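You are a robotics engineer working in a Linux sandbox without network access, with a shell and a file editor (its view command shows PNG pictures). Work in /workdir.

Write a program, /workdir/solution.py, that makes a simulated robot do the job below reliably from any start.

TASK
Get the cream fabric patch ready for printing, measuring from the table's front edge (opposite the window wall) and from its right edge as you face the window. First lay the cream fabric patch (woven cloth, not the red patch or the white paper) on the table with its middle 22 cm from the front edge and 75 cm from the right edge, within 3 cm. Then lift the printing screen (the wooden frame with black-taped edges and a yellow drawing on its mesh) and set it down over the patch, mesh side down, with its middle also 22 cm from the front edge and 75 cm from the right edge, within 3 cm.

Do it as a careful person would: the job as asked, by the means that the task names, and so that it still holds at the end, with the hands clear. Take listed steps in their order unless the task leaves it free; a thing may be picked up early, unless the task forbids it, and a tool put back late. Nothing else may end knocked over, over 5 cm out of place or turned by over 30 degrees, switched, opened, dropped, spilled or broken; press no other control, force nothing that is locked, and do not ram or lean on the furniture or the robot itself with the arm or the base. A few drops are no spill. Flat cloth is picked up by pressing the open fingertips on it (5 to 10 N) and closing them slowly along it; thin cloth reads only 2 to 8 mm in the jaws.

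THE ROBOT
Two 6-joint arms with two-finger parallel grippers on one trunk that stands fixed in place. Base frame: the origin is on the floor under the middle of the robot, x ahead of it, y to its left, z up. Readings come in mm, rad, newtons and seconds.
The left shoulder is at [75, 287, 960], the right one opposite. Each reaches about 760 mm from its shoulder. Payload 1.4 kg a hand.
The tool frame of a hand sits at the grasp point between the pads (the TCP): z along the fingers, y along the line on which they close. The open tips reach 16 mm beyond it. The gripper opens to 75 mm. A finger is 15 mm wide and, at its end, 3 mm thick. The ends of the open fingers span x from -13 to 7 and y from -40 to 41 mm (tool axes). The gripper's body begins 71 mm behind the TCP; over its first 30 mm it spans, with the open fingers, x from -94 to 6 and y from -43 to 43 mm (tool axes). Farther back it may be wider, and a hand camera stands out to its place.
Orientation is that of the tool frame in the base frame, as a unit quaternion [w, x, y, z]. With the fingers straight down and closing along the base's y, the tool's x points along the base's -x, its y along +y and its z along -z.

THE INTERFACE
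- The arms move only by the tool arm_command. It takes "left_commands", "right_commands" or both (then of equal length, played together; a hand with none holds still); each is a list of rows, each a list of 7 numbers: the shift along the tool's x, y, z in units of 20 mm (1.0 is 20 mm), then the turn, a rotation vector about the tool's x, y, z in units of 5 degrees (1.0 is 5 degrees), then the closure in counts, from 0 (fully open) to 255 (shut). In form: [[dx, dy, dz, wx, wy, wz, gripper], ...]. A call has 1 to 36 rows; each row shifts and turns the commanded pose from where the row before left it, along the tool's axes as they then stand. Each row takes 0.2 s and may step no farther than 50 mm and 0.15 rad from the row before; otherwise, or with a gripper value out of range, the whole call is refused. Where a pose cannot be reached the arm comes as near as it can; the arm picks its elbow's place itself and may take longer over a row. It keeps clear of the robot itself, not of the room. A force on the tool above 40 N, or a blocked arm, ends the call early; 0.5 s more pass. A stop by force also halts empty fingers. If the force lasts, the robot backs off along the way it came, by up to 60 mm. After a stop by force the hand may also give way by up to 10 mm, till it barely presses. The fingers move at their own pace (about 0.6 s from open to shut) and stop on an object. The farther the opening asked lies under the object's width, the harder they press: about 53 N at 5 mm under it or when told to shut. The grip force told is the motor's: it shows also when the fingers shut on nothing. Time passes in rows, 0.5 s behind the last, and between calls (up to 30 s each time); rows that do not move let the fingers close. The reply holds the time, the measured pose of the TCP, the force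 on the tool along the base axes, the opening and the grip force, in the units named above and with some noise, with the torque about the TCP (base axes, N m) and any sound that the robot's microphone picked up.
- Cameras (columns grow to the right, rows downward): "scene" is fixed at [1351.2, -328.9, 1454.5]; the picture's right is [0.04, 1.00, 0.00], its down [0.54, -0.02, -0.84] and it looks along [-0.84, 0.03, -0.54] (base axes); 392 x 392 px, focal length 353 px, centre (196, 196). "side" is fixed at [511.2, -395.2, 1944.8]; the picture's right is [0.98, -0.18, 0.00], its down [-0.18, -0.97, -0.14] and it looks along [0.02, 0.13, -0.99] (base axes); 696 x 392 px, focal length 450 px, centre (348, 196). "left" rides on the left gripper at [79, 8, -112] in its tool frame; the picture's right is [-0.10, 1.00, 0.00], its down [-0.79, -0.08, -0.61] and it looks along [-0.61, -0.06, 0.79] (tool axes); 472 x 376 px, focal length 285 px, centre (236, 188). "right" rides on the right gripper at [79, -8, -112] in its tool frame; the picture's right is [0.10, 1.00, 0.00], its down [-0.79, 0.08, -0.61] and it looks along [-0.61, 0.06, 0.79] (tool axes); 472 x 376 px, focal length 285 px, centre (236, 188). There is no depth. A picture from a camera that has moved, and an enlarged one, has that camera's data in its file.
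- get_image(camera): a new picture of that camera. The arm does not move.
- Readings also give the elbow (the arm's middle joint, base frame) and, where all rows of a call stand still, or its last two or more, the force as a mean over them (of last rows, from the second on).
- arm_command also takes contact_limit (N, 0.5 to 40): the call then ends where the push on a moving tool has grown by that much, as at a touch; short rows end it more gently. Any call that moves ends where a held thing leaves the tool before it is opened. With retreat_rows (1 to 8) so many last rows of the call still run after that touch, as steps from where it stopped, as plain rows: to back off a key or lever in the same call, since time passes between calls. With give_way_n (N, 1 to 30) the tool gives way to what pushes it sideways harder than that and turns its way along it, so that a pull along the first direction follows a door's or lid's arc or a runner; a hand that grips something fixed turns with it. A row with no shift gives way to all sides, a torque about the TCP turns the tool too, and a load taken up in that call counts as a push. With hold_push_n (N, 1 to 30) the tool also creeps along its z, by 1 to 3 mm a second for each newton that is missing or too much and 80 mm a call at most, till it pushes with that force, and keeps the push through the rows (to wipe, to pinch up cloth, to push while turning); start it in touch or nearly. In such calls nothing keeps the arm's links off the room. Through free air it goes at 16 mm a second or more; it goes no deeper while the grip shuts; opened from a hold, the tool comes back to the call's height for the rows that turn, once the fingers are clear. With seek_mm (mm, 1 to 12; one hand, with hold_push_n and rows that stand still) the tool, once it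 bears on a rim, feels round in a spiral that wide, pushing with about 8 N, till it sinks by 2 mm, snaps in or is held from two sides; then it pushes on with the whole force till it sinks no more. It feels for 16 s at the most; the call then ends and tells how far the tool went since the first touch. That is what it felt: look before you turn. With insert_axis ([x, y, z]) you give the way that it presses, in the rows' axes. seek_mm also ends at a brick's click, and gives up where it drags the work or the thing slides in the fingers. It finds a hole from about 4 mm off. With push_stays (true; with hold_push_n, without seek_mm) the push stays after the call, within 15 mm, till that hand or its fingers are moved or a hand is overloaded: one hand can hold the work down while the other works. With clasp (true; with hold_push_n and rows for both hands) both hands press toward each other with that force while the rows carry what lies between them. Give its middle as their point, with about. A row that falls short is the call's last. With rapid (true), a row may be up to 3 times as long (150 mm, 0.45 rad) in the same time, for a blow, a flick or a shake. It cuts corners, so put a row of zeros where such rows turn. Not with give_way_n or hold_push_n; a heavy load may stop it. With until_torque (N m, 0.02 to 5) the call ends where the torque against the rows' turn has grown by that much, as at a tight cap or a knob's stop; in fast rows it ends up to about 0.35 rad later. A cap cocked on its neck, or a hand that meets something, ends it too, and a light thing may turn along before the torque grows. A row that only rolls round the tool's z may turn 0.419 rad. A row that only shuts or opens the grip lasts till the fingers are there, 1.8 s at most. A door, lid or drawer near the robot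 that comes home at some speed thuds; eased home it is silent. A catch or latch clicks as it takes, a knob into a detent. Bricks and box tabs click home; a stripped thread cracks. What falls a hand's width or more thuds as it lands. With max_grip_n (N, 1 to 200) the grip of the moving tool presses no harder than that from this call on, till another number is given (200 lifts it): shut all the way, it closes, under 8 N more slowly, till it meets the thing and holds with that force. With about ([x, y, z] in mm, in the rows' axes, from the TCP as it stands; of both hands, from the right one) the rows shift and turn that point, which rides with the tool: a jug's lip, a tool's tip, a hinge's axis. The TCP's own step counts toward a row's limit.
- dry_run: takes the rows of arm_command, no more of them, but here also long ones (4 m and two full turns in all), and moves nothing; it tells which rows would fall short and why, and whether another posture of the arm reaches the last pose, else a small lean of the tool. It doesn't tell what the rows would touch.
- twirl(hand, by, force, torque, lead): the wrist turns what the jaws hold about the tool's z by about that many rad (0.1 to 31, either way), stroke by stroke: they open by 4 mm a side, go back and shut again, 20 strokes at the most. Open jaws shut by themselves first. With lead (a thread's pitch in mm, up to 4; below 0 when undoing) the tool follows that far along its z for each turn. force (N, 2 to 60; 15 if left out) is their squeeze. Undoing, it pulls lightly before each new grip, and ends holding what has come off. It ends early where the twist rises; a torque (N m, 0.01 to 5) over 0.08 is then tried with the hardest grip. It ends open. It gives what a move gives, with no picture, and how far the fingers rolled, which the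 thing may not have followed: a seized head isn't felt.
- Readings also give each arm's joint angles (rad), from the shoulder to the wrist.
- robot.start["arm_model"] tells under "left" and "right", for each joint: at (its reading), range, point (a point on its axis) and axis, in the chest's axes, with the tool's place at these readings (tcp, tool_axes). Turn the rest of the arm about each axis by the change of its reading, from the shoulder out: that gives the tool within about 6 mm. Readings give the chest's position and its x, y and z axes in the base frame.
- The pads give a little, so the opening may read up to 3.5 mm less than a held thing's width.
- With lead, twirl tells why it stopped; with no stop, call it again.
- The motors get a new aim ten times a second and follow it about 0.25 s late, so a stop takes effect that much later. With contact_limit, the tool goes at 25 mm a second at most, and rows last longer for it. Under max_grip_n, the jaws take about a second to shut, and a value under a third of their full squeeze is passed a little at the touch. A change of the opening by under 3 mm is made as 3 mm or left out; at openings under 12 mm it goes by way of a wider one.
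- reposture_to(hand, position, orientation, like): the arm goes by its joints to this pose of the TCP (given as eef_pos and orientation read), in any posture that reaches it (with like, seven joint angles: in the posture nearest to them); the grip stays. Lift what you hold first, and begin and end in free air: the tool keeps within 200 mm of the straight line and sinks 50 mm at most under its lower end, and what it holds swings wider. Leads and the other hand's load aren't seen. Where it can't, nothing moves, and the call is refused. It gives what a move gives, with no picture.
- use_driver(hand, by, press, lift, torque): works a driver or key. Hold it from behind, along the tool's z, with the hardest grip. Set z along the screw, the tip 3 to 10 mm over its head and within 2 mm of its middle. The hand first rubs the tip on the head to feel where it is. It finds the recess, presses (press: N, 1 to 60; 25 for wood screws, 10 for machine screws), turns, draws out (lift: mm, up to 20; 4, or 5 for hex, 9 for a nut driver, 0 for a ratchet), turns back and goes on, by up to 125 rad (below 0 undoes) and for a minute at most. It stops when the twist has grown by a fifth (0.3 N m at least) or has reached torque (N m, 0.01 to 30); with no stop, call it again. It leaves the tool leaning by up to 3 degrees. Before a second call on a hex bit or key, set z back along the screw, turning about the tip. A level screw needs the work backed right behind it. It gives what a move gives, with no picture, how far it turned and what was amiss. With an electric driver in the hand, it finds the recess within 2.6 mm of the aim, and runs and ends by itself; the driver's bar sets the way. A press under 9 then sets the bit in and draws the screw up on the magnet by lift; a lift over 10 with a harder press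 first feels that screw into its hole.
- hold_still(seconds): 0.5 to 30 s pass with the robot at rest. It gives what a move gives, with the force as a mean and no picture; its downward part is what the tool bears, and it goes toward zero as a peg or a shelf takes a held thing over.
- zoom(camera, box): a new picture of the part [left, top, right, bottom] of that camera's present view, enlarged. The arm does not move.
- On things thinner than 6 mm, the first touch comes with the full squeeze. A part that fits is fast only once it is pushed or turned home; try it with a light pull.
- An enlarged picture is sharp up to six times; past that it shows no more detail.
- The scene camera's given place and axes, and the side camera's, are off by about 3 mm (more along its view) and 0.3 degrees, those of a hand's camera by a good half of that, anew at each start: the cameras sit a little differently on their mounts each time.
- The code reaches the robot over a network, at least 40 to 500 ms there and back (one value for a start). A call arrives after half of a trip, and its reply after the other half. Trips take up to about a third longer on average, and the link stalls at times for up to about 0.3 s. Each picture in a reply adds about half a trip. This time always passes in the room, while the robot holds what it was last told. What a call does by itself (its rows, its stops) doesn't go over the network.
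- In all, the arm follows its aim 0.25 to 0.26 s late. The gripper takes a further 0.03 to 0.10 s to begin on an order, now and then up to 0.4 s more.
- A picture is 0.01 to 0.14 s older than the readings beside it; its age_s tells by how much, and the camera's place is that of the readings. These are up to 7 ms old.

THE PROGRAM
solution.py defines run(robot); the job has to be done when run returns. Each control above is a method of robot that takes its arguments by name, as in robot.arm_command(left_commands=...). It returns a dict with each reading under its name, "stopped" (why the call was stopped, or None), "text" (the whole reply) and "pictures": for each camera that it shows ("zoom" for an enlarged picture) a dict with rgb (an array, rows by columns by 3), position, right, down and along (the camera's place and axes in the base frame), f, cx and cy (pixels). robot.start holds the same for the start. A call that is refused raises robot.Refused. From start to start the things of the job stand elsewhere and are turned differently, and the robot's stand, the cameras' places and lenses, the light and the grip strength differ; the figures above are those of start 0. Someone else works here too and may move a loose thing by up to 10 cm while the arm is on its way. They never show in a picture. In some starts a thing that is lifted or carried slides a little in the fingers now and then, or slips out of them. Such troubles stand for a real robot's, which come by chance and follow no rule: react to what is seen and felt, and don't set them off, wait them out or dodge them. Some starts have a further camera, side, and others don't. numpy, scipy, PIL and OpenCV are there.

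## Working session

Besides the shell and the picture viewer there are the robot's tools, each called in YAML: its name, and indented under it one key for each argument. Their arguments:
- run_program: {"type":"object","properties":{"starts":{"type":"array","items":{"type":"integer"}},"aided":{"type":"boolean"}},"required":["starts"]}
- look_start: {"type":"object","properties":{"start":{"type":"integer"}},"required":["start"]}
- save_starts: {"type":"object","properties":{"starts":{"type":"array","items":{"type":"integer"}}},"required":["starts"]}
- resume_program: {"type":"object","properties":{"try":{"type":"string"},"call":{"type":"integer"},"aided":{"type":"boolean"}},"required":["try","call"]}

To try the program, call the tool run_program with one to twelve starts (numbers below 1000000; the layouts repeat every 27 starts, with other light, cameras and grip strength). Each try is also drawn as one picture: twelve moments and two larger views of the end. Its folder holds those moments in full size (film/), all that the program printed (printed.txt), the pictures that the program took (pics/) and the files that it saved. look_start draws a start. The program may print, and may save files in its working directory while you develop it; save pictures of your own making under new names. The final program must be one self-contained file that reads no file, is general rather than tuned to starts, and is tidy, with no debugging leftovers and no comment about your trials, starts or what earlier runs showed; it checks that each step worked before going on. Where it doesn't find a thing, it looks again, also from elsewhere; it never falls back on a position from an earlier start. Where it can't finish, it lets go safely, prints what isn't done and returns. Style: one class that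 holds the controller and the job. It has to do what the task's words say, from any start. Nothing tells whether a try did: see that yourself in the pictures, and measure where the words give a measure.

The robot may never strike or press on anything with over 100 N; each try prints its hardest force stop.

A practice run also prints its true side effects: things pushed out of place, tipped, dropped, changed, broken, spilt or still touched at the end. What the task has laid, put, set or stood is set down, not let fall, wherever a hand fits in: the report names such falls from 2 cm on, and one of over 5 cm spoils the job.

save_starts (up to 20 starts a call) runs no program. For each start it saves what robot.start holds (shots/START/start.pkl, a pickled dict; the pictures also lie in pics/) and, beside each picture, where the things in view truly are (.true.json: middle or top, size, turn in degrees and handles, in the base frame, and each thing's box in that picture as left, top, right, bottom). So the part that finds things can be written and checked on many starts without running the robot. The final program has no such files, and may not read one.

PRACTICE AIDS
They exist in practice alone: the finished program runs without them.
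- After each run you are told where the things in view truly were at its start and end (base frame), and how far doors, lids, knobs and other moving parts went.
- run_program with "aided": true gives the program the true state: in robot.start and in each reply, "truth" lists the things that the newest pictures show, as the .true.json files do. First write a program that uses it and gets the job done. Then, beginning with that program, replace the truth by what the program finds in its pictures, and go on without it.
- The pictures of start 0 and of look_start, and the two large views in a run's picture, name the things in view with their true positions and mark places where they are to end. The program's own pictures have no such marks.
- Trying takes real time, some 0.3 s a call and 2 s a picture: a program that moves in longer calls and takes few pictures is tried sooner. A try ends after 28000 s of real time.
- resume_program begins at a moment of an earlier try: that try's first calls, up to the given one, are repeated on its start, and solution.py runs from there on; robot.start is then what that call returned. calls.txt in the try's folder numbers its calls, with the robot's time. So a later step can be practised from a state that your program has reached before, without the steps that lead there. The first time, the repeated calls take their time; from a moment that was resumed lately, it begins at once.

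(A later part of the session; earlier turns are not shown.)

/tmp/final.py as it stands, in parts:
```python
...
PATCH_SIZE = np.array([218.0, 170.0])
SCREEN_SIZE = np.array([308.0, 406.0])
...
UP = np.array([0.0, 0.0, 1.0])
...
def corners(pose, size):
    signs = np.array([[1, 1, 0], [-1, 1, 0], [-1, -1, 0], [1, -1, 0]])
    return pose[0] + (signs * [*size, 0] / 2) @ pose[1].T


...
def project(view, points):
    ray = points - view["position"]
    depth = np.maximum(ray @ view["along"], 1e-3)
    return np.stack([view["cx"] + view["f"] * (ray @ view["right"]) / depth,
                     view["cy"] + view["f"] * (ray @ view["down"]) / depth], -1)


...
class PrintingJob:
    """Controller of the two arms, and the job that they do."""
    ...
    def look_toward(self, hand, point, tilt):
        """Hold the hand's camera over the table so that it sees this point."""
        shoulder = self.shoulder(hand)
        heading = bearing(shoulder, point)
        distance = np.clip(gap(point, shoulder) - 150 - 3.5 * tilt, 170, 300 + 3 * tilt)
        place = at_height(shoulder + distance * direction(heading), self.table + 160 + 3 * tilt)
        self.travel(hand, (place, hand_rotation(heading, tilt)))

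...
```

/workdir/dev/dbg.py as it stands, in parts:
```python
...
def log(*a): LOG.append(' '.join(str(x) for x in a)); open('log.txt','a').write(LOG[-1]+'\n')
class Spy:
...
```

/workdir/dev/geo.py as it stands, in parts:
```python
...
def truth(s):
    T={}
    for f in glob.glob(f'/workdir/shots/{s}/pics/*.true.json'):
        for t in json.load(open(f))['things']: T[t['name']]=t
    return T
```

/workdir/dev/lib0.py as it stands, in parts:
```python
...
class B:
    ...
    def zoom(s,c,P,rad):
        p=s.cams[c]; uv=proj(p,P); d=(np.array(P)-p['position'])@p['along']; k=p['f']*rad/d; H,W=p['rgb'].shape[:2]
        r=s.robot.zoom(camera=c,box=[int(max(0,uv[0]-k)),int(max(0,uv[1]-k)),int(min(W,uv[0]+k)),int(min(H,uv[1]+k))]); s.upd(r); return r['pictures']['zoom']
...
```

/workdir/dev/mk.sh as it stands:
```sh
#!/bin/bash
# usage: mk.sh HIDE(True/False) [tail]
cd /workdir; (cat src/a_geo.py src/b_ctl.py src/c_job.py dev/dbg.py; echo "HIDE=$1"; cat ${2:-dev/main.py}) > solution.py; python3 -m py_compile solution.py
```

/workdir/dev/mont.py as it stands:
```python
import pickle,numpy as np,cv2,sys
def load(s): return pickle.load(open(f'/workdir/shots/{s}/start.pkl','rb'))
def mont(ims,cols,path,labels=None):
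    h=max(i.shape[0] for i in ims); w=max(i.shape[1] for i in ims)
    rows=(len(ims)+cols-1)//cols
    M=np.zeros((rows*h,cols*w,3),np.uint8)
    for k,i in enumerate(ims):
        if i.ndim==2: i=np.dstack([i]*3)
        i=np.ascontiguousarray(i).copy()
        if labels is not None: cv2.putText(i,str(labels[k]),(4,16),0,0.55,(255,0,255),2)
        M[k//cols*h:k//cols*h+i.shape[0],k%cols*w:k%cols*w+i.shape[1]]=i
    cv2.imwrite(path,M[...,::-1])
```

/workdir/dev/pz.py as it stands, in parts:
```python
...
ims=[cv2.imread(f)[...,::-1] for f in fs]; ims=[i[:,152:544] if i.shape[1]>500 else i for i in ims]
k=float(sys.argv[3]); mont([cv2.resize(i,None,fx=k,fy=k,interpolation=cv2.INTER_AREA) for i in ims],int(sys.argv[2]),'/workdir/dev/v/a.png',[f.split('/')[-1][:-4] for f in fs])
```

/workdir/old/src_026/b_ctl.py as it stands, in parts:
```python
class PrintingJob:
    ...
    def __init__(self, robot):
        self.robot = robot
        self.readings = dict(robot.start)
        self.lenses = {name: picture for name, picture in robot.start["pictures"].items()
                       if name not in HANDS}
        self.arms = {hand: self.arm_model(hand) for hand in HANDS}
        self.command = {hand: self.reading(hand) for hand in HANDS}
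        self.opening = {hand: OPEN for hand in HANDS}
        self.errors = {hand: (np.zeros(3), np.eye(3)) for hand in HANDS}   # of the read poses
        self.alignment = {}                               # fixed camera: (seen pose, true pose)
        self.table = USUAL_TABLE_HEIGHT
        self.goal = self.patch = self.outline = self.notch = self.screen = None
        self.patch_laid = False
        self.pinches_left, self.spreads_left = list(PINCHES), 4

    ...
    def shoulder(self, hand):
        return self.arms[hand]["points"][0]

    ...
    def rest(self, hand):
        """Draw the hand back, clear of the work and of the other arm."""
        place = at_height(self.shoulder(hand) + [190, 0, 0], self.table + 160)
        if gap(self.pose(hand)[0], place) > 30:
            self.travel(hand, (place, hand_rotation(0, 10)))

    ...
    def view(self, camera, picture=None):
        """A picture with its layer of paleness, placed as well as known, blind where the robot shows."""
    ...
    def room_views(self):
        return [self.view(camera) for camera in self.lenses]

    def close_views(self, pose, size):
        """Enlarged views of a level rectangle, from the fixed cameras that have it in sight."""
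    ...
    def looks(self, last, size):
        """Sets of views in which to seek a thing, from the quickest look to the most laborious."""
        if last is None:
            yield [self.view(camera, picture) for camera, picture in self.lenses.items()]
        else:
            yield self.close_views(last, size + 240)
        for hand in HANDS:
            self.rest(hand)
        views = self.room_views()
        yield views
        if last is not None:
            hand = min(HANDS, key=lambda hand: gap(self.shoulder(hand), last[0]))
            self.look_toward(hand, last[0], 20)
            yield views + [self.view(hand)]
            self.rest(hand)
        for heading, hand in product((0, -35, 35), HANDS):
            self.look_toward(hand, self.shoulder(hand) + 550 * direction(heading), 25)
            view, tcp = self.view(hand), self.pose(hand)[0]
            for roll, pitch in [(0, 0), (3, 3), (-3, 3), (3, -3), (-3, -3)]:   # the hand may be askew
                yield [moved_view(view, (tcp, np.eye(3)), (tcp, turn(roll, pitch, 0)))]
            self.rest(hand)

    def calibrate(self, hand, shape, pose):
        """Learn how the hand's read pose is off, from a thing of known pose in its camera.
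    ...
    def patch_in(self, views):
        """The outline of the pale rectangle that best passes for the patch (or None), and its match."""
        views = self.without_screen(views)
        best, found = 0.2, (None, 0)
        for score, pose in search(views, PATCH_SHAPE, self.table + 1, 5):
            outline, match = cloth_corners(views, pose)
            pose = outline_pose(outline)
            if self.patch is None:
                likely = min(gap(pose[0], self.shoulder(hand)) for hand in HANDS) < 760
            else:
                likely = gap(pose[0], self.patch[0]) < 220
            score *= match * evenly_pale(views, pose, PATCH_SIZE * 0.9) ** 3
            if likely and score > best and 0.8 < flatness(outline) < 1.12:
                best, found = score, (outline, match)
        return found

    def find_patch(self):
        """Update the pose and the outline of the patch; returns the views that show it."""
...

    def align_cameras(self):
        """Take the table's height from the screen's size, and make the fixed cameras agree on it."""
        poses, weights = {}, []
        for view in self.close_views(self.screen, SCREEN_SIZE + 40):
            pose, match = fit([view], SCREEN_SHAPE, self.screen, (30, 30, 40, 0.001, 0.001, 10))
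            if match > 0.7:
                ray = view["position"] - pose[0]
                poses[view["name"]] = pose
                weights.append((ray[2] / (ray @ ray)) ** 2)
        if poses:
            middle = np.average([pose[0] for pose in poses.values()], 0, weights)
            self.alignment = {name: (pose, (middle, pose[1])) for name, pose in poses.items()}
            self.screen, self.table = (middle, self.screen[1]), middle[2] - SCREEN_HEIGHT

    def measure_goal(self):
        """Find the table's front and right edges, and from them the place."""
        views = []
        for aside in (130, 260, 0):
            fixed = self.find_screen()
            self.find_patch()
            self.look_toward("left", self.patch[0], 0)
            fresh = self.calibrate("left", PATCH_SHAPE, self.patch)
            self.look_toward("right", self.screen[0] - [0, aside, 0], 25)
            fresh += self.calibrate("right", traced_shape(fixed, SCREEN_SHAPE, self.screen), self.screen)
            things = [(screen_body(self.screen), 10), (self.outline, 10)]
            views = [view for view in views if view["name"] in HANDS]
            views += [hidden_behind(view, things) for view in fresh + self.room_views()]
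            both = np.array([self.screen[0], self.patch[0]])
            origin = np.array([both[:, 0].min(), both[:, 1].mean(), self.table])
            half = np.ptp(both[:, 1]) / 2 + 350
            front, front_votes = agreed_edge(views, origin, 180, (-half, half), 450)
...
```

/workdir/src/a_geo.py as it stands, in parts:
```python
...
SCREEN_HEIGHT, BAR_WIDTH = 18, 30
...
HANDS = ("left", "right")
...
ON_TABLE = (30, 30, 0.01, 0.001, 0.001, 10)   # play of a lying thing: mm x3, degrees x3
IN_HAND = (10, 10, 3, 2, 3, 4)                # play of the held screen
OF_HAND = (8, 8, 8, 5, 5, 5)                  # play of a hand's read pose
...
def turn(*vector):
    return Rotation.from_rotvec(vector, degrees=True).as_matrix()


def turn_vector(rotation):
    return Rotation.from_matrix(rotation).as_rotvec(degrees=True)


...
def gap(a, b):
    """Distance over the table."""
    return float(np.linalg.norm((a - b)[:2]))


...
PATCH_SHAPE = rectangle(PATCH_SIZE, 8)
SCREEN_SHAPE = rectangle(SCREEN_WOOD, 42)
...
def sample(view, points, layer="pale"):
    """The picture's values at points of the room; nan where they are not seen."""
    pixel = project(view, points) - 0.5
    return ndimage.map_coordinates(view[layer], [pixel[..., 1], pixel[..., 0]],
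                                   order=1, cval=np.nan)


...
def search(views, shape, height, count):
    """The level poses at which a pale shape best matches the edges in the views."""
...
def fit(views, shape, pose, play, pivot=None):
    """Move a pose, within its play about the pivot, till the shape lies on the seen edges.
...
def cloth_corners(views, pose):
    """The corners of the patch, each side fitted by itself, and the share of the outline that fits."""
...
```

```bash
cd /workdir && cat > dev/p3.py <<'E'
# record what the first looks see, for offline work
def run(robot):
    import pickle
    spy=Spy(robot,False); j=spy.job=PrintingJob(spy); T=spy.truth
    lib={'start':dict(robot.start),'zoom':[],'look':[]}
    scr=np.array(T['printing screen']['centre'])+9*UP,np.eye(3); pat=np.array(T['fabric patch']['centre']),np.eye(3)
    def zooms(pose,size):
        for camera,lens in j.lenses.items():
            pixels,limit=project(lens,corners(pose,size)),lens['rgb'].shape[1::-1]
            low,high=(np.clip(p,0,limit) for p in(pixels.min(0)-8,pixels.max(0)+8))
            if min(high-low)>20:
                box=[int(v) for v in(*low,*high)]
                lib['zoom'].append((camera,box,spy.zoom(camera=camera,box=box)['pictures']['zoom']))
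    zooms(scr,SCREEN_SIZE+40); zooms(scr,SCREEN_SIZE+240)
    def look(hand,point,tilt,cams):
        j.look_toward(hand,point,tilt)
        lib['look'].append((hand,{k:v for k,v in j.readings.items() if k not in('pictures','arm_model','truth')},{c:spy.get_image(camera=c)['pictures'][c] for c in cams}))
    look('left',pat[0],0,['left'])
    for aside in(130,260,0): look('right',scr[0]-[0,aside,0],25,['right']+list(j.lenses))
    zooms(pat,PATCH_SIZE+240)
    lib['truth']=dict(T)
    pickle.dump(lib,open('lib.pkl','wb'))
E
dev/mk.sh False dev/p3.py
```

```text
(no output)
```

run_program:
  starts: [135,146,200,201,202,203,204,205,206,207,208,209]
  aided: true

```text
start 135: the program ran to its end; ended at 18 s after 20 calls; force stops 0; side effects: none; picture: runs/032_start135/film.png
truly, at the start (base frame, mm): fabric patch middle [501.0, 171.0, 851.0], its own corners [[387.0, 90.0, 851.0], [605.0, 79.0, 851.0], [614.0, 249.0, 851.0], [396.0, 259.0, 851.0]], 100% lying open; work table middle [1015.0, 4.0, 425.0], turned -90.0 degrees; printing screen middle [618.0, -456.0, 859.0], turned -90.0 degrees
truly, at the end (base frame, mm): fabric patch middle [501.0, 171.0, 851.0], its own corners [[387.0, 90.0, 851.0], [605.0, 79.0, 851.0], [614.0, 249.0, 851.0], [396.0, 259.0, 851.0]], 100% lying open; work table middle [1015.0, 4.0, 425.0], turned -90.0 degrees; printing screen middle [618.0, -456.0, 859.0], turned -90.0 degrees; long tape strip middle [689.0, 335.0, 857.0], its own corners [[659.0, 473.0, 860.0], [672.0, 199.0, 883.0], [719.0, 199.0, 874.0], [707.0, 474.0, 864.0]], 100% lying open; short tape strip middle [746.0, 270.0, 855.0], its own corners [[737.0, 326.0, 851.0], [732.0, 217.0, 866.0], [756.0, 216.0, 863.0], [761.0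, 324.0, 852.0]], 100% lying open; release paper middle [735.0, 335.0, 859.0], its own corners [[645.0, 486.0, 863.0], [660.0, 184.0, 893.0], [826.0, 184.0, 862.0], [813.0, 486.0, 887.0]], 100% lying open

start 146: the program ran to its end; ended at 15 s after 20 calls; force stops 0; side effects: none; picture: runs/032_start146/film.png
truly, at the start (base frame, mm): fabric patch middle [501.0, 171.0, 851.0], its own corners [[387.0, 90.0, 851.0], [605.0, 79.0, 851.0], [614.0, 249.0, 851.0], [396.0, 259.0, 851.0]], 100% lying open; work table middle [1015.0, 4.0, 425.0], turned -90.0 degrees; printing screen middle [482.0, -329.0, 859.0], turned -90.0 degrees
truly, at the end (base frame, mm): fabric patch middle [501.0, 171.0, 851.0], its own corners [[387.0, 90.0, 851.0], [605.0, 79.0, 851.0], [614.0, 249.0, 851.0], [396.0, 259.0, 851.0]], 100% lying open; work table middle [1015.0, 4.0, 425.0], turned -90.0 degrees; printing screen middle [482.0, -329.0, 859.0], turned -90.0 degrees; long tape strip middle [689.0, 335.0, 857.0], its own corners [[659.0, 473.0, 860.0], [672.0, 199.0, 883.0], [719.0, 199.0, 874.0], [707.0, 474.0, 864.0]], 100% lying open; short tape strip middle [746.0, 270.0, 855.0], its own corners [[737.0, 326.0, 851.0], [732.0, 217.0, 866.0], [756.0, 216.0, 863.0], [761.0, 324.0, 852.0]], 100% lying open; release paper middle [735.0, 335.0, 859.0], its own corners [[645.0, 486.0, 863.0], [660.0, 184.0, 893.0], [826.0, 184.0, 862.0], [813.0, 486.0, 887.0]], 100% lying open

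start 200: the program ran to its end; ended at 9 s after 20 calls; force stops 0; side effects: none; picture: runs/032_start200/film.png
truly, at the start (base frame, mm): fabric patch middle [501.0, 171.0, 851.0], its own corners [[387.0, 90.0, 851.0], [605.0, 79.0, 851.0], [614.0, 249.0, 851.0], [396.0, 259.0, 851.0]], 100% lying open; work table middle [1015.0, 4.0, 425.0], turned -90.0 degrees; printing screen middle [482.0, -329.0, 859.0], turned -90.0 degrees
truly, at the end (base frame, mm): fabric patch middle [501.0, 171.0, 851.0], its own corners [[387.0, 90.0, 851.0], [605.0, 79.0, 851.0], [614.0, 249.0, 851.0], [396.0, 259.0, 851.0]], 100% lying open; work table middle [1015.0, 4.0, 425.0], turned -90.0 degrees; printing screen middle [482.0, -329.0, 859.0], turned -90.0 degrees; long tape strip middle [689.0, 335.0, 857.0], its own corners [[659.0, 473.0, 860.0], [672.0, 199.0, 883.0], [719.0, 199.0, 874.0], [707.0, 474.0, 864.0]], 100% lying open; short tape strip middle [746.0, 270.0, 855.0], its own corners [[737.0, 326.0, 851.0], [732.0, 217.0, 866.0], [756.0, 216.0, 863.0], [761.0, 324.0, 852.0]], 100% lying open; release paper middle [735.0, 335.0, 859.0], its own corners [[645.0, 486.0, 863.0], [660.0, 184.0, 893.0], [826.0, 184.0, 862.0], [813.0, 486.0, 887.0]], 100% lying open

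start 201: the program ran to its end; ended at 10 s after 20 calls; force stops 0; side effects: none; picture: runs/032_start201/film.png
truly, at the start (base frame, mm): fabric patch middle [501.0, 121.0, 851.0], its own corners [[387.0, 40.0, 851.0], [605.0, 29.0, 851.0], [614.0, 199.0, 851.0], [396.0, 209.0, 851.0]], 100% lying open; work table middle [1015.0, -46.0, 425.0], turned -90.0 degrees; printing screen middle [626.0, -524.0, 859.0], turned -90.0 degrees
truly, at the end (base frame, mm): fabric patch middle [501.0, 121.0, 851.0], its own corners [[387.0, 40.0, 851.0], [605.0, 29.0, 851.0], [614.0, 199.0, 851.0], [396.0, 209.0, 851.0]], 100% lying open; work table middle [1015.0, -46.0, 425.0], turned -90.0 degrees; printing screen middle [626.0, -524.0, 859.0], turned -90.0 degrees; long tape strip middle [689.0, 285.0, 857.0], its own corners [[659.0, 423.0, 860.0], [672.0, 149.0, 883.0], [719.0, 149.0, 874.0], [707.0, 424.0, 864.0]], 100% lying open; release paper middle [735.0, 285.0, 859.0], its own corners [[645.0, 436.0, 863.0], [659.0, 134.0, 893.0], [826.0, 134.0, 862.0], [813.0, 436.0, 887.0]], 100% lying open; short tape strip middle [746.0, 220.0, 855.0], its own corners [[737.0, 276.0, 851.0], [732.0, 167.0, 866.0], [756.0, 166.0, 863.0], [761.0, 274.0, 852.0]], 100% lying open

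start 202: the program ran to its end; ended at 19 s after 20 calls; force stops 0; side effects: none; picture: runs/032_start202/film.png
truly, at the start (base frame, mm): fabric patch middle [501.0, 121.0, 851.0], its own corners [[387.0, 40.0, 851.0], [605.0, 29.0, 851.0], [614.0, 199.0, 851.0], [396.0, 209.0, 851.0]], 100% lying open; work table middle [1015.0, -46.0, 425.0], turned -90.0 degrees; printing screen middle [632.0, -445.0, 859.0], turned -90.0 degrees
truly, at the end (base frame, mm): fabric patch middle [501.0, 121.0, 851.0], its own corners [[387.0, 40.0, 851.0], [605.0, 29.0, 851.0], [614.0, 199.0, 851.0], [396.0, 209.0, 851.0]], 100% lying open; work table middle [1015.0, -46.0, 425.0], turned -90.0 degrees; printing screen middle [632.0, -445.0, 859.0], turned -90.0 degrees; long tape strip middle [689.0, 285.0, 857.0], its own corners [[659.0, 423.0, 860.0], [672.0, 149.0, 883.0], [719.0, 149.0, 874.0], [707.0, 424.0, 864.0]], 100% lying open; release paper middle [735.0, 285.0, 859.0], its own corners [[645.0, 436.0, 863.0], [659.0, 134.0, 893.0], [826.0, 134.0, 862.0], [813.0, 436.0, 887.0]], 100% lying open; short tape strip middle [746.0, 220.0, 855.0], its own corners [[737.0, 276.0, 851.0], [732.0, 167.0, 866.0], [756.0, 166.0, 863.0], [761.0, 274.0, 852.0]], 100% lying open

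start 203: the program ran to its end; ended at 12 s after 20 calls; force stops 0; side effects: none; picture: runs/032_start203/film.png
truly, at the start (base frame, mm): fabric patch middle [451.0, 221.0, 851.0], its own corners [[337.0, 140.0, 851.0], [555.0, 129.0, 851.0], [564.0, 299.0, 851.0], [346.0, 309.0, 851.0]], 100% lying open; work table middle [965.0, 54.0, 425.0], turned -90.0 degrees; printing screen middle [485.0, -425.0, 859.0], turned -90.0 degrees; long tape strip middle [639.0, 385.0, 857.0], its own corners [[609.0, 523.0, 860.0], [622.0, 249.0, 883.0], [669.0, 249.0, 874.0], [657.0, 524.0, 864.0]], 100% lying open
truly, at the end (base frame, mm): fabric patch middle [451.0, 221.0, 851.0], its own corners [[337.0, 140.0, 851.0], [555.0, 129.0, 851.0], [564.0, 299.0, 851.0], [346.0, 309.0, 851.0]], 100% lying open; work table middle [965.0, 54.0, 425.0], turned -90.0 degrees; printing screen middle [485.0, -425.0, 859.0], turned -90.0 degrees; long tape strip middle [639.0, 385.0, 857.0], its own corners [[609.0, 523.0, 860.0], [622.0, 249.0, 883.0], [669.0, 249.0, 874.0], [657.0, 524.0, 864.0]], 100% lying open; short tape strip middle [696.0, 320.0, 855.0], its own corners [[687.0, 376.0, 851.0], [682.0, 267.0, 866.0], [706.0, 266.0, 863.0], [711.0, 374.0, 852.0]], 100% lying open; release paper middle [685.0, 385.0, 859.0], its own corners [[595.0, 536.0, 863.0], [610.0, 234.0, 893.0], [776.0, 234.0, 862.0], [763.0, 536.0, 887.0]], 100% lying open

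start 204: the program ran to its end; ended at 13 s after 20 calls; force stops 0; side effects: none; picture: runs/032_start204/film.png
truly, at the start (base frame, mm): fabric patch middle [451.0, 171.0, 851.0], its own corners [[337.0, 90.0, 851.0], [555.0, 79.0, 851.0], [564.0, 249.0, 851.0], [346.0, 259.0, 851.0]], 100% lying open; work table middle [965.0, 4.0, 425.0], turned -90.0 degrees; printing screen middle [639.0, -326.0, 859.0], turned -90.0 degrees; long tape strip middle [639.0, 335.0, 857.0], its own corners [[609.0, 473.0, 860.0], [622.0, 199.0, 883.0], [669.0, 199.0, 874.0], [657.0, 474.0, 864.0]], 100% lying open; short tape strip middle [696.0, 270.0, 855.0], its own corners [[687.0, 326.0, 851.0], [682.0, 217.0, 866.0], [706.0, 216.0, 863.0], [711.0, 324.0, 852.0]], 100% lying open
truly, at the end (base frame, mm): fabric patch middle [451.0, 171.0, 851.0], its own corners [[337.0, 90.0, 851.0], [555.0, 79.0, 851.0], [564.0, 249.0, 851.0], [346.0, 259.0, 851.0]], 100% lying open; work table middle [965.0, 4.0, 425.0], turned -90.0 degrees; printing screen middle [639.0, -326.0, 859.0], turned -90.0 degrees; long tape strip middle [639.0, 335.0, 857.0], its own corners [[609.0, 473.0, 860.0], [622.0, 199.0, 883.0], [669.0, 199.0, 874.0], [657.0, 474.0, 864.0]], 100% lying open; short tape strip middle [696.0, 270.0, 855.0], its own corners [[687.0, 326.0, 851.0], [682.0, 217.0, 866.0], [706.0, 216.0, 863.0], [711.0, 324.0, 852.0]], 100% lying open; release paper middle [685.0, 335.0, 859.0], its own corners [[595.0, 486.0, 863.0], [610.0, 184.0, 893.0], [776.0, 184.0, 862.0], [763.0, 486.0, 887.0]], 100% lying open

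start 205: the program ran to its end; ended at 9 s after 20 calls; force stops 0; side effects: none; picture: runs/032_start205/film.png
truly, at the start (base frame, mm): fabric patch middle [501.0, 221.0, 851.0], its own corners [[387.0, 140.0, 851.0], [605.0, 129.0, 851.0], [614.0, 299.0, 851.0], [396.0, 309.0, 851.0]], 100% lying open; work table middle [1015.0, 54.0, 425.0], turned -90.0 degrees; printing screen middle [546.0, -308.0, 859.0], turned -90.0 degrees
truly, at the end (base frame, mm): fabric patch middle [501.0, 221.0, 851.0], its own corners [[387.0, 140.0, 851.0], [605.0, 129.0, 851.0], [614.0, 299.0, 851.0], [396.0, 309.0, 851.0]], 100% lying open; work table middle [1015.0, 54.0, 425.0], turned -90.0 degrees; printing screen middle [546.0, -308.0, 859.0], turned -90.0 degrees; long tape strip middle [689.0, 385.0, 857.0], its own corners [[659.0, 523.0, 860.0], [672.0, 249.0, 883.0], [719.0, 249.0, 874.0], [707.0, 524.0, 864.0]], 100% lying open; short tape strip middle [746.0, 320.0, 855.0], its own corners [[737.0, 376.0, 851.0], [732.0, 267.0, 866.0], [756.0, 266.0, 863.0], [761.0, 374.0, 852.0]], 100% lying open; release paper middle [735.0, 385.0, 859.0], its own corners [[645.0, 536.0, 863.0], [660.0, 234.0, 893.0], [826.0, 234.0, 862.0], [813.0, 536.0, 887.0]], 100% lying open

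start 206: the program ran to its end; ended at 9 s after 20 calls; force stops 0; side effects: none; picture: runs/032_start206/film.png
truly, at the start (base frame, mm): fabric patch middle [501.0, 121.0, 851.0], its own corners [[387.0, 40.0, 851.0], [605.0, 29.0, 851.0], [614.0, 199.0, 851.0], [396.0, 209.0, 851.0]], 100% lying open; work table middle [1015.0, -46.0, 425.0], turned -90.0 degrees; printing screen middle [544.0, -481.0, 859.0], turned -90.0 degrees
truly, at the end (base frame, mm): fabric patch middle [501.0, 121.0, 851.0], its own corners [[387.0, 40.0, 851.0], [605.0, 29.0, 851.0], [614.0, 199.0, 851.0], [396.0, 209.0, 851.0]], 100% lying open; work table middle [1015.0, -46.0, 425.0], turned -90.0 degrees; printing screen middle [544.0, -481.0, 859.0], turned -90.0 degrees; long tape strip middle [689.0, 285.0, 857.0], its own corners [[659.0, 423.0, 860.0], [672.0, 149.0, 883.0], [719.0, 149.0, 874.0], [707.0, 424.0, 864.0]], 100% lying open; release paper middle [735.0, 285.0, 859.0], its own corners [[645.0, 436.0, 863.0], [659.0, 134.0, 893.0], [826.0, 134.0, 862.0], [813.0, 436.0, 887.0]], 100% lying open; short tape strip middle [746.0, 220.0, 855.0], its own corners [[737.0, 276.0, 851.0], [732.0, 167.0, 866.0], [756.0, 166.0, 863.0], [761.0, 274.0, 852.0]], 100% lying open

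start 207: the program ran to its end; ended at 11 s after 20 calls; force stops 0; side effects: none; picture: runs/032_start207/film.png
truly, at the start (base frame, mm): fabric patch middle [501.0, 171.0, 851.0], its own corners [[387.0, 90.0, 851.0], [605.0, 79.0, 851.0], [614.0, 249.0, 851.0], [396.0, 259.0, 851.0]], 100% lying open; work table middle [1015.0, 4.0, 425.0], turned -90.0 degrees; printing screen middle [565.0, -395.0, 859.0], turned -90.0 degrees
truly, at the end (base frame, mm): fabric patch middle [501.0, 171.0, 851.0], its own corners [[387.0, 90.0, 851.0], [605.0, 79.0, 851.0], [614.0, 249.0, 851.0], [396.0, 259.0, 851.0]], 100% lying open; work table middle [1015.0, 4.0, 425.0], turned -90.0 degrees; printing screen middle [565.0, -395.0, 859.0], turned -90.0 degrees; long tape strip middle [689.0, 335.0, 857.0], its own corners [[659.0, 473.0, 860.0], [672.0, 199.0, 883.0], [719.0, 199.0, 874.0], [707.0, 474.0, 864.0]], 100% lying open; short tape strip middle [746.0, 270.0, 855.0], its own corners [[737.0, 326.0, 851.0], [732.0, 217.0, 866.0], [756.0, 216.0, 863.0], [761.0, 324.0, 852.0]], 100% lying open; release paper middle [735.0, 335.0, 859.0], its own corners [[645.0, 486.0, 863.0], [660.0, 184.0, 893.0], [826.0, 184.0, 862.0], [813.0, 486.0, 887.0]], 100% lying open

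start 208: the program ran to its end; ended at 13 s after 20 calls; force stops 0; side effects: none; picture: runs/032_start208/film.png
truly, at the start (base frame, mm): fabric patch middle [501.0, 221.0, 851.0], its own corners [[387.0, 140.0, 851.0], [605.0, 129.0, 851.0], [614.0, 299.0, 851.0], [396.0, 309.0, 851.0]], 100% lying open; work table middle [1015.0, 54.0, 425.0], turned -90.0 degrees; printing screen middle [573.0, -422.0, 859.0], turned -90.0 degrees
truly, at the end (base frame, mm): fabric patch middle [501.0, 221.0, 851.0], its own corners [[387.0, 140.0, 851.0], [605.0, 129.0, 851.0], [614.0, 299.0, 851.0], [396.0, 309.0, 851.0]], 100% lying open; work table middle [1015.0, 54.0, 425.0], turned -90.0 degrees; printing screen middle [573.0, -422.0, 859.0], turned -90.0 degrees; long tape strip middle [689.0, 385.0, 857.0], its own corners [[659.0, 523.0, 860.0], [672.0, 249.0, 883.0], [719.0, 249.0, 874.0], [707.0, 525.0, 864.0]], 100% lying open; short tape strip middle [746.0, 320.0, 855.0], its own corners [[737.0, 376.0, 851.0], [732.0, 267.0, 866.0], [756.0, 266.0, 863.0], [761.0, 374.0, 852.0]], 100% lying open; release paper middle [735.0, 385.0, 859.0], its own corners [[645.0, 536.0, 863.0], [659.0, 234.0, 893.0], [826.0, 234.0, 862.0], [812.0, 537.0, 887.0]], 100% lying open

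start 209: the program ran to its end; ended at 11 s after 20 calls; force stops 0; side effects: none; picture: runs/032_start209/film.png
truly, at the start (base frame, mm): fabric patch middle [501.0, 121.0, 851.0], its own corners [[387.0, 40.0, 851.0], [605.0, 29.0, 851.0], [614.0, 199.0, 851.0], [396.0, 209.0, 851.0]], 100% lying open; work table middle [1015.0, -46.0, 425.0], turned -90.0 degrees; printing screen middle [529.0, -505.0, 859.0], turned -90.0 degrees
truly, at the end (base frame, mm): fabric patch middle [501.0, 121.0, 851.0], its own corners [[387.0, 40.0, 851.0], [605.0, 29.0, 851.0], [614.0, 199.0, 851.0], [396.0, 209.0, 851.0]], 100% lying open; work table middle [1015.0, -46.0, 425.0], turned -90.0 degrees; printing screen middle [529.0, -505.0, 859.0], turned -90.0 degrees; long tape strip middle [689.0, 285.0, 857.0], its own corners [[659.0, 423.0, 860.0], [672.0, 149.0, 883.0], [719.0, 149.0, 874.0], [707.0, 424.0, 864.0]], 100% lying open; release paper middle [735.0, 285.0, 859.0], its own corners [[645.0, 436.0, 863.0], [659.0, 134.0, 893.0], [826.0, 134.0, 862.0], [813.0, 436.0, 887.0]], 100% lying open; short tape strip middle [746.0, 220.0, 855.0], its own corners [[737.0, 276.0, 851.0], [732.0, 167.0, 866.0], [756.0, 166.0, 863.0], [761.0, 274.0, 852.0]], 100% lying open
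```

```bash
cd /workdir && cat > dev/t19.py <<'E'
# alignment variants on recorded first zooms
import sys,os,glob,json,re,pickle; sys.path.insert(0,'dev')
from mont import *; from geo import truth
exec(open('src/a_geo.py').read()+open('src/b_ctl.py').read())
np.set_printoptions(precision=1,suppress=True,linewidth=220)
def pic(f):
    d={k:np.array(v) if isinstance(v,list) else v for k,v in json.load(open(f[:-4]+'.json')).items()}; d['rgb']=cv2.imread(f)[...,::-1].copy(); return d
cases={}
for r in sorted(glob.glob('runs/0*_start*')):
    s=int(r.split('start')[1])
    if os.path.exists(r+'/lib.pkl'):
        L=pickle.load(open(r+'/lib.pkl','rb')); cases[s]=(L['start'],[z[2] for z in L['zoom'][:2]],L['truth']); continue
    if not os.path.exists(f'shots/{s}/start.pkl') or int(r[5:8])<16: continue
    fs=[f'{r}/pics/00{i}_zoom.png' for i in(1,2)]
    if all(map(os.path.exists,fs)):
        z=[pic(f) for f in fs]
        if np.linalg.norm(z[0]['position']-z[1]['position'])>1: cases[s]=(load(s),z,truth(s))
print(len(cases))
out=[]
for s,(st,zs,T) in cases.items():
    j=PrintingJob(type('R',(),{'start':st})())
    scr=np.array(T['printing screen']['centre'])+9*UP; pat=np.array(T['fabric patch']['centre'])
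    row={'s':s,'scr':scr,'pat':pat}
    for z in zs:
        cam=min(j.lenses,key=lambda c:np.linalg.norm(j.lenses[c]['position']-z['position']))
        v=j.view(cam,z); P=(scr,np.eye(3))
        free,m=fit([v],SCREEN_SHAPE,P,(30,30,40,.001,.001,10)); lev,m2=fit([v],SCREEN_SHAPE,P,ON_TABLE)
        w=j.view(cam,j.lenses[cam]); o,m3=cloth_corners([w],(pat,turn(0,0,-3)))
        row[cam]=dict(free=free[0],lev=lev[0],m=m,m2=m2,patch=o.mean(0),m3=m3,cam=v['position'],seen=np.isfinite(sample(w,corners((pat,np.eye(3)),PATCH_SIZE))).sum())
    out.append(row)
pickle.dump(out,open('dev/t19.pkl','wb'))
for cam in('scene','side'):
    R=[r for r in out if cam in r]
    dz=np.array([r[cam]['free'][2]-r['scr'][2] for r in R]); print(cam,'dz mean %.1f sd %.1f max %.1f'%(dz.mean(),dz.std(),np.abs(dz).max()))
    e=np.array([r[cam]['lev']-r['scr'] for r in R]); print('  level err mean',e.mean(0),'sd',e.std(0),'max',np.abs(e).max(0))
    R=[r for r in R if r[cam]['seen']==4]
    e=np.array([r[cam]['patch']-r['pat'] for r in R]); print('  patch raw mean',e.mean(0),'sd',e.std(0),'max',np.abs(e).max(0),len(R))
    e=np.array([r[cam]['patch']-r['pat']-(r[cam]['lev']-r['scr']) for r in R]); print('  patch-screen mean',e.mean(0),'sd',e.std(0),'max',np.abs(e).max(0))
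E
OMP_NUM_THREADS=1 python3 dev/t19.py
```

```text
16
scene dz mean 3.1 sd 7.4 max 22.6
  level err mean [-1.7  3.8 -0. ] sd [5.4 4.1 0. ] max [10.2 12.7  0. ]
  patch raw mean [-2.9 -0.   0. ] sd [3.8 3.9 0. ] max [8.5 6.2 0. ] 6
  patch-screen mean [-0.2 -3.4 -0. ] sd [2.1 1.7 0. ] max [2.9 5.5 0. ]
side dz mean -0.1 sd 1.6 max 3.7
  level err mean [-1.6  2.1 -0. ] sd [2.9 2.6 0. ] max [8.  6.3 0. ]
  patch raw mean [-1.2 -1.1  0. ] sd [3.5 3.8 0. ] max [5.5 6.2 0. ] 6
  patch-screen mean [ 1.9 -3.   0. ] sd [1.  0.6 0. ] max [3.6 3.9 0. ]
```

```bash
cd /workdir && for r in runs/0*_start*; do if [ -f $r/pics/001_zoom.png ]; then echo -n "${r#runs/} "; fi; done; echo; df -h /workdir | tail -1
```

```text
003_start0 010_start0 010_start1 010_start2 010_start3 010_start4 010_start5 012_start0 012_start6 012_start7 013_start21 013_start6 013_start7 015_start22 015_start6 015_start7 016_start13 016_start2 016_start22 016_start24 016_start4 016_start7 017_start12 017_start21 017_start24 017_start4 017_start7 017_start9 018_start12 018_start21 018_start24 018_start4 018_start7 018_start9 019_start0 019_start13 019_start15 019_start16 019_start17 019_start19 019_start2 019_start20 019_start6 019_start8 020_start0 020_start17 020_start6 020_start8 021_start0 021_start12 021_start2 021_start21 021_start24 021_start4 021_start6 021_start8 022_start60 022_start61 022_start62 022_start63 022_start64 022_start65 024_start38 024_start51 024_start56 024_start59 024_start61 024_start66 024_start74 024_start75 024_start76 024_start80 025_start10 025_start1008 025_start38 025_start43 025_start51 025_start55 025_start56 025_start8 026_start100 026_start101 026_start102 026_start103 026_start104 026_start105 026_start106 026_start107 026_start108 026_start109 026_start110 026_start111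 027_start103 027_start105 030_start112 030_start113 030_start114 030_start115 030_start128 030_start129 030_start130 030_start134 031_start135 031_start137 031_start139 031_start141 031_start142 031_start146 031_start149 031_start150 031_start151 031_start156 032_start135 032_start146 032_start200 032_start201 032_start202 032_start203 032_start204 032_start205 032_start206 032_start207 032_start208 032_start209 
/dev/vda        252G  4.2G   78G   6% /
```

save_starts:
  starts: [100,101,102,103,104,105,106,107,108,109,110,111,112,113,114,115,128,129,130,134]

```text
shots/100: start.pkl, pics/000_scene.true.json, pics/000_right.true.json, pics/000_left.true.json, pics/000_side.true.json
shots/101: start.pkl, pics/000_scene.true.json, pics/000_right.true.json, pics/000_left.true.json, pics/000_side.true.json
shots/102: start.pkl, pics/000_scene.true.json, pics/000_right.true.json, pics/000_left.true.json, pics/000_side.true.json
shots/103: start.pkl, pics/000_scene.true.json, pics/000_right.true.json, pics/000_left.true.json, pics/000_side.true.json
shots/104: start.pkl, pics/000_scene.true.json, pics/000_right.true.json, pics/000_left.true.json, pics/000_side.true.json
shots/105: start.pkl, pics/000_scene.true.json, pics/000_right.true.json, pics/000_left.true.json, pics/000_side.true.json
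shots/106: start.pkl, pics/000_scene.true.json, pics/000_right.true.json, pics/000_left.true.json, pics/000_side.true.json
shots/107: start.pkl, pics/000_scene.true.json, pics/000_right.true.json, pics/000_left.true.json, pics/000_side.true.json
shots/108: start.pkl, pics/000_scene.true.json, pics/000_right.true.json, pics/000_left.true.json, pics/000_side.true.json
shots/109: start.pkl, pics/000_scene.true.json, pics/000_right.true.json, pics/000_left.true.json, pics/000_side.true.json
shots/110: start.pkl, pics/000_scene.true.json, pics/000_right.true.json, pics/000_left.true.json, pics/000_side.true.json
shots/111: start.pkl, pics/000_scene.true.json, pics/000_right.true.json, pics/000_left.true.json, pics/000_side.true.json
shots/112: start.pkl, pics/000_scene.true.json, pics/000_right.true.json, pics/000_left.true.json, pics/000_side.true.json
shots/113: start.pkl, pics/000_scene.true.json, pics/000_right.true.json, pics/000_left.true.json, pics/000_side.true.json
shots/114: start.pkl, pics/000_scene.true.json, pics/000_right.true.json, pics/000_left.true.json, pics/000_side.true.json
shots/115: start.pkl, pics/000_scene.true.json, pics/000_right.true.json, pics/000_left.true.json, pics/000_side.true.json
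shots/128: start.pkl, pics/000_scene.true.json, pics/000_right.true.json, pics/000_left.true.json, pics/000_side.true.json
shots/129: start.pkl, pics/000_scene.true.json, pics/000_right.true.json, pics/000_left.true.json, pics/000_side.true.json
shots/130: start.pkl, pics/000_scene.true.json, pics/000_right.true.json, pics/000_left.true.json, pics/000_side.true.json
shots/134: start.pkl, pics/000_scene.true.json, pics/000_right.true.json, pics/000_left.true.json, pics/000_side.true.json
```

save_starts:
  starts: [60,61,62,63,64,65,66,74,75,76,80,137,139,141,142,149,150,151,156]

```text
shots/60: start.pkl, pics/000_scene.true.json, pics/000_right.true.json, pics/000_left.true.json, pics/000_side.true.json
shots/61: start.pkl, pics/000_scene.true.json, pics/000_right.true.json, pics/000_left.true.json, pics/000_side.true.json
shots/62: start.pkl, pics/000_scene.true.json, pics/000_right.true.json, pics/000_left.true.json, pics/000_side.true.json
shots/63: start.pkl, pics/000_scene.true.json, pics/000_right.true.json, pics/000_left.true.json, pics/000_side.true.json
shots/64: start.pkl, pics/000_scene.true.json, pics/000_right.true.json, pics/000_left.true.json, pics/000_side.true.json
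shots/65: start.pkl, pics/000_scene.true.json, pics/000_right.true.json, pics/000_left.true.json, pics/000_side.true.json
shots/66: start.pkl, pics/000_scene.true.json, pics/000_right.true.json, pics/000_left.true.json, pics/000_side.true.json
shots/74: start.pkl, pics/000_scene.true.json, pics/000_right.true.json, pics/000_left.true.json, pics/000_side.true.json
shots/75: start.pkl, pics/000_scene.true.json, pics/000_right.true.json, pics/000_left.true.json, pics/000_side.true.json
shots/76: start.pkl, pics/000_scene.true.json, pics/000_right.true.json, pics/000_left.true.json, pics/000_side.true.json
shots/80: start.pkl, pics/000_scene.true.json, pics/000_right.true.json, pics/000_left.true.json, pics/000_side.true.json
shots/137: start.pkl, pics/000_scene.true.json, pics/000_right.true.json, pics/000_left.true.json, pics/000_side.true.json
shots/139: start.pkl, pics/000_scene.true.json, pics/000_right.true.json, pics/000_left.true.json, pics/000_side.true.json
shots/141: start.pkl, pics/000_scene.true.json, pics/000_right.true.json, pics/000_left.true.json, pics/000_side.true.json
shots/142: start.pkl, pics/000_scene.true.json, pics/000_right.true.json, pics/000_left.true.json, pics/000_side.true.json
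shots/149: start.pkl, pics/000_scene.true.json, pics/000_right.true.json, pics/000_left.true.json, pics/000_side.true.json
shots/150: start.pkl, pics/000_scene.true.json, pics/000_right.true.json, pics/000_left.true.json, pics/000_side.true.json
shots/151: start.pkl, pics/000_scene.true.json, pics/000_right.true.json, pics/000_left.true.json, pics/000_side.true.json
shots/156: start.pkl, pics/000_scene.true.json, pics/000_right.true.json, pics/000_left.true.json, pics/000_side.true.json
```

```bash
cd /workdir && OMP_NUM_THREADS=1 python3 dev/t19.py && python3 - <<'E'
import pickle,numpy as np
np.set_printoptions(precision=1,suppress=True,linewidth=220)
R=pickle.load(open('/workdir/dev/t19.pkl','rb'))
for r in R:
    if 'scene' in r and abs(r['scene']['free'][2]-868)>8:
        c=r['scene']; print(r['s'],'cam',c['cam'],'free',c['free']-r['scr'],'m %.2f'%c['m'],'lev',c['lev']-r['scr'],'m %.2f'%c['m2'])
for r in R:
    if 'side' in r and abs(r['side']['free'][2]-868)>4:
        c=r['side']; print('side',r['s'],'cam',c['cam'],'free',c['free']-r['scr'],'m %.2f'%c['m'],'lev',c['lev']-r['scr'],'m %.2f'%c['m2'])
E
```

```text
55
scene dz mean 0.9 sd 5.5 max 22.6
  level err mean [-1.8  3.3 -0. ] sd [4.5 4.2 0. ] max [11.7 12.7  0. ]
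  patch raw mean [-1.2 -0.8  0. ] sd [3.8 4.4 0. ] max [ 8.5 13.6  0. ] 23
  patch-screen mean [ 1.2 -3.6 -0. ] sd [3.2 2.9 0. ] max [ 7.1 12.4  0. ]
side dz mean -0.6 sd 2.3 max 5.9
  level err mean [-1.3  2.2 -0. ] sd [2.8 2.5 0. ] max [8.  7.4 0. ]
  patch raw mean [-0.1 -1.2  0. ] sd [3.  2.7 0. ] max [5.5 6.2 0. ] 20
  patch-screen mean [ 1.9 -2.9  0. ] sd [1.2 0.8 0. ] max [5.  3.9 0. ]
102 cam [1190.9   15.  1612.3] free [ 0.7 -0.4  8.6] m 0.98 lev [-5.7 -1.9  0. ] m 0.82
134 cam [1353.  -498.4 1453.9] free [-2.3  0.8 10.2] m 0.99 lev [-11.7   3.6   0. ] m 0.52
150 cam [1491.   370.6 1594.8] free [-8.7 -2.9 -9.1] m 0.89 lev [ 0.3  7.8 -0. ] m 0.95
135 cam [ 1318.6 -1067.6  1617.9] free [ 20.4 -11.9  22.6] m 0.78 lev [ 3.3  0.2 -0. ] m 0.70
205 cam [1516.5  224.8 1587.7] free [ 1.9  6.6 10.5] m 0.98 lev [-10.2   1.3   0. ] m 0.52
208 cam [1051.9  387.6 1495.7] free [ 4.1 15.3 13.9] m 0.98 lev [-3.9  2.4  0. ] m 0.52
side 80 cam [ 112.  -180.7 2234.6] free [-2.5  2.1 -5.9] m 0.98 lev [-4.7  3.4 -0. ] m 0.98
side 107 cam [ 161.   -73.6 2236.6] free [ 1.7  6.  -4.6] m 0.98 lev [ 0.1  7.4 -0. ] m 0.98
side 115 cam [ 478.8 -481.6 2248.2] free [-0.5  2.1 -4.8] m 0.98 lev [-0.7  1.9 -0. ] m 0.98
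side 141 cam [ 749.2 -474.5 1899.4] free [-3.4  1.8 -4. ] m 0.92 lev [-3.2  1.6 -0. ] m 0.99
side 151 cam [ 328.1 -339.9 1862.8] free [-1.   3.6 -5.1] m 1.00 lev [-2.   3.4 -0. ] m 1.00
```

```bash
cd /workdir && cat > dev/t20.py <<'E'
import sys,os,glob,json,re,pickle; sys.path.insert(0,'dev')
from mont import *; from geo import truth
exec(open('src/a_geo.py').read()+open('src/b_ctl.py').read())
np.set_printoptions(precision=1,suppress=True,linewidth=220)
def pic(f):
    d={k:np.array(v) if isinstance(v,list) else v for k,v in json.load(open(f[:-4]+'.json')).items()}; d['rgb']=cv2.imread(f)[...,::-1].copy(); return d
def mk(p,name):
    rgb=p['rgb'].astype(np.float32); return dict(p,name=name,pale=np.log(np.minimum(rgb[...,1],rgb.mean(-1))+20))
r='runs/031_start146/pics/'; fs=sorted(glob.glob(r+'*.png')); i=fs.index(r+'092_side.png'); print([f[-12:] for f in fs[i:i+6]])
T=np.array([548,-253,868.]),turn(0,0,-8)
V=[mk(pic(f),n) for f,n in zip(fs[i+3:i+5],('scene','side'))]
for v in V: print(v['name'],[(p[0]-T[0],turn_vector(p[1]),round(m,2)) for p,m in [fit([v],SCREEN_SHAPE,T,pl) for pl in((30,30,40,.001,.001,10),ON_TABLE)]])
for sc,P in search(V,SCREEN_SHAPE,869,2):
    for pl in((30,30,6,1,1,10),(30,30,1,.2,.2,10),ON_TABLE):
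        p,m=fit(V,SCREEN_SHAPE,P,pl); print(round(sc,2),P[0]-T[0],'->',p[0]-T[0],turn_vector(p[1]),round(m,2))
p,m=fit(V,SCREEN_SHAPE,search(V,SCREEN_SHAPE,869,1)[0][1],(30,30,6,1,1,10))
ims=[]
for v in V:
    im=cv2.resize(v['rgb'],None,fx=1.3,fy=1.3)
    for P,c in((p,(255,0,0)),(T,(0,255,0))):
        for q in project(v,P[0]+SCREEN_SHAPE[0]@P[1].T)*1.3: cv2.circle(im,tuple(int(x) for x in q),1,c,-1)
    ims.append(im)
mont(ims,2,'dev/v/a.png')
E
OMP_NUM_THREADS=1 python3 dev/t20.py
```

```text
['092_side.png', '093_zoom.png', '094_zoom.png', '095_zoom.png', '096_zoom.png', '099_left.png']
scene [(array([ 5.9,  5.3, -4.4]), array([-0. ,  0. , -7.9]), np.float64(0.68)), (array([ 8.4,  4. , -0. ]), array([-0. ,  0. , -8.5]), np.float64(0.89))]
side [(array([-3.5,  0.3,  1.9]), array([ 0. ,  0. , -7.5]), np.float64(0.92)), (array([-3.4,  0.4,  0. ]), array([ 0. ,  0. , -7.6]), np.float64(0.91))]
0.76 [2. 3. 1.] -> [-1.   6.5 -8.8] [ 0.3  1.5 -7.9] 0.8
0.76 [2. 3. 1.] -> [-1.6  5.9 -3.5] [-0.1 -0.1 -7.7] 0.67
0.76 [2. 3. 1.] -> [-3.3  0.8  1. ] [ 0.   0.  -7.5] 0.58
0.49 [ -3. -47.   1.] -> [ -5.4 -27.1  -8.8] [ 0.2  1.5 -7.6] 0.76
0.49 [ -3. -47.   1.] -> [ -6.2 -28.8  -3.3] [-0.1 -0.1 -7.7] 0.66
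0.49 [ -3. -47.   1.] -> [ -7.3 -30.1   1. ] [-0.   0.  -7.6] 0.47
```

View /workdir/dev/v/a.png

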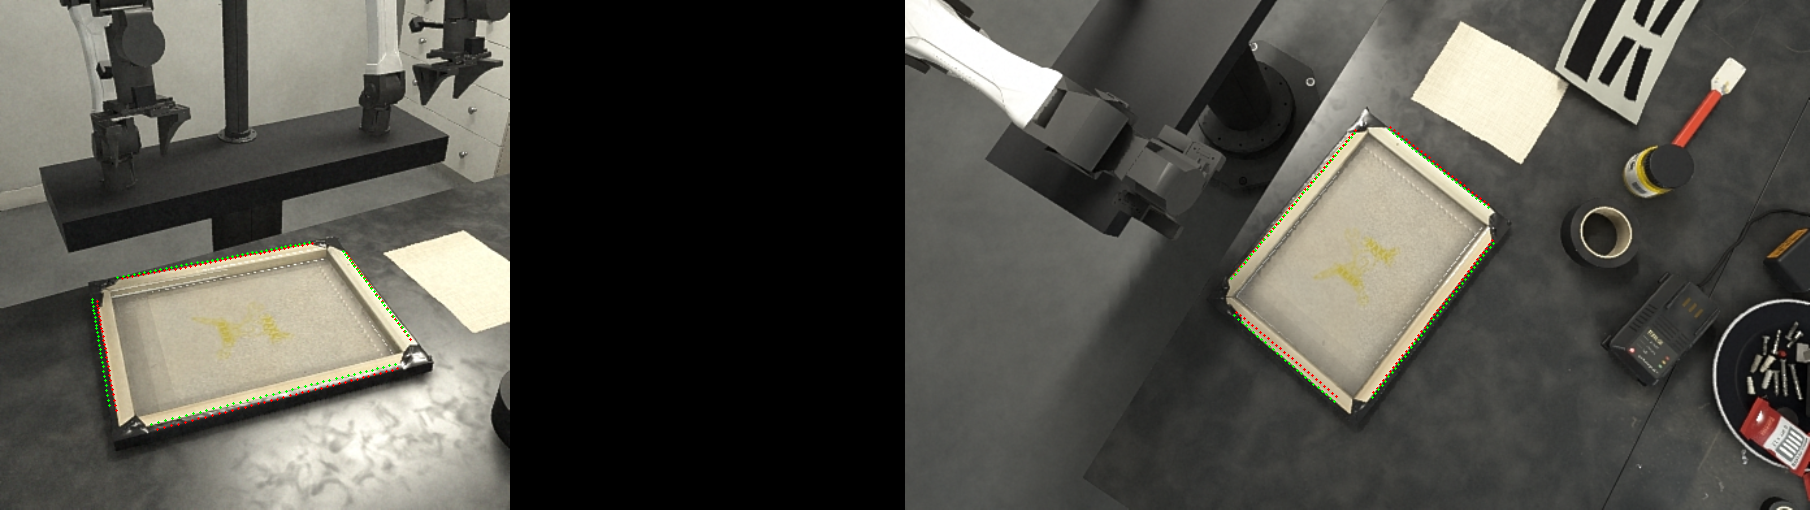

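```bash
cd /workdir && for f in runs/0{16,17,18,19,2?,30,31}_*/log.txt; do sed -n '1,/measure_goal/p' $f | grep -H --label=$f "calibrate" ; done > /tmp/cal.txt; grep -c "left True" /tmp/cal.txt; grep -c "right True" /tmp/cal.txt; grep False /tmp/cal.txt; grep -H "calibrate.*False" runs/0{2,3}*/log.txt | cut -c1-80 | grep -v 031_start135
python3 - <<'E'
p='/workdir/src/b_ctl.py'; s=open(p).read()
old=s[s.index("    def align_cameras(self):"):s.index("    def measure_goal(self):")]
new='''    def align_cameras(self):
        """Take the table's height from the screen's size, and make the fixed cameras agree on it."""
        views, poses, weights = self.close_views(self.screen, SCREEN_SIZE + 40), {}, []
        for view in views:
            pose, match = fit([view], SCREEN_SHAPE, self.screen, ANY_HEIGHT)
            if match > 0.85:
                ray = view["position"] - pose[0]
                poses[view["name"]] = pose
                weights.append((ray[2] / (ray @ ray)) ** 2)
        if poses:
            middle = np.average([pose[0] for pose in poses.values()], 0, weights)
            self.screen, self.table = (middle, self.screen[1]), middle[2] - SCREEN_HEIGHT
        for view in views:   # one with a poor sight of the outline takes the height from the others
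            pose = poses.get(view["name"]) or fit([view], SCREEN_SHAPE, self.screen, ON_TABLE)[0]
            self.alignment[view["name"]] = pose, (self.screen[0], pose[1])

    def inspect_patch(self):
        """Find the patch and make sure of it from close by; returns that view, in a list."""
        for tilt in (0, 10, 0, 20, 10):
            self.find_patch()
            self.look_toward("left", self.patch[0], tilt)
            close = self.calibrate("left", PATCH_SHAPE, self.patch)
            if close:
                return close
            self.doubted.append(self.patch[0])
            self.patch = None
            self.rest("left")
        raise RuntimeError("nothing proves to be the cream patch")

'''
s=s.replace(old,new)
s=s.replace("""            self.find_patch()
            self.look_toward("left", self.patch[0], 0)
            fresh = self.calibrate("left", PATCH_SHAPE, self.patch)
""","""            fresh = self.inspect_patch()
""")
s=s.replace("""        if last is None:
            yield [self.view(camera, picture) for camera, picture in self.lenses.items()]
        else:
            yield self.close_views(last, size + 240)
""","""        yield self.room_views() if last is None else self.close_views(last, size + 240)
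""")
s=s.replace("""                likely = min(gap(pose[0], self.shoulder(hand)) for hand in HANDS) < 760
""","""                likely = min(gap(pose[0], self.shoulder(hand)) for hand in HANDS) < 760
                score *= 0.6 ** sum(gap(pose[0], place) < 60 for place in self.doubted)
""")
s=s.replace("""        self.patch_laid = False
        self.pinches_left""","""        self.doubted = []                                 # pale spots that a closer look did not confirm
        self.patch_laid = False
        self.pinches_left""")
open(p,'w').write(s)
p='/workdir/src/a_geo.py'; s=open(p).read()
s=s.replace("""IN_HAND = (10""","""ANY_HEIGHT = (30, 30, 40, 0.001, 0.001, 10)   # the same, on a table of unknown height
IN_HAND = (10""")
open(p,'w').write(s)
E
```

```text
244
109
runs/020_start8/log.txt:calibrate: right False skew [0. 0. 0.] d [0. 0. 0.]
runs/020_start8/log.txt:calibrate: right False skew [0. 0. 0.] d [0. 0. 0.]
```

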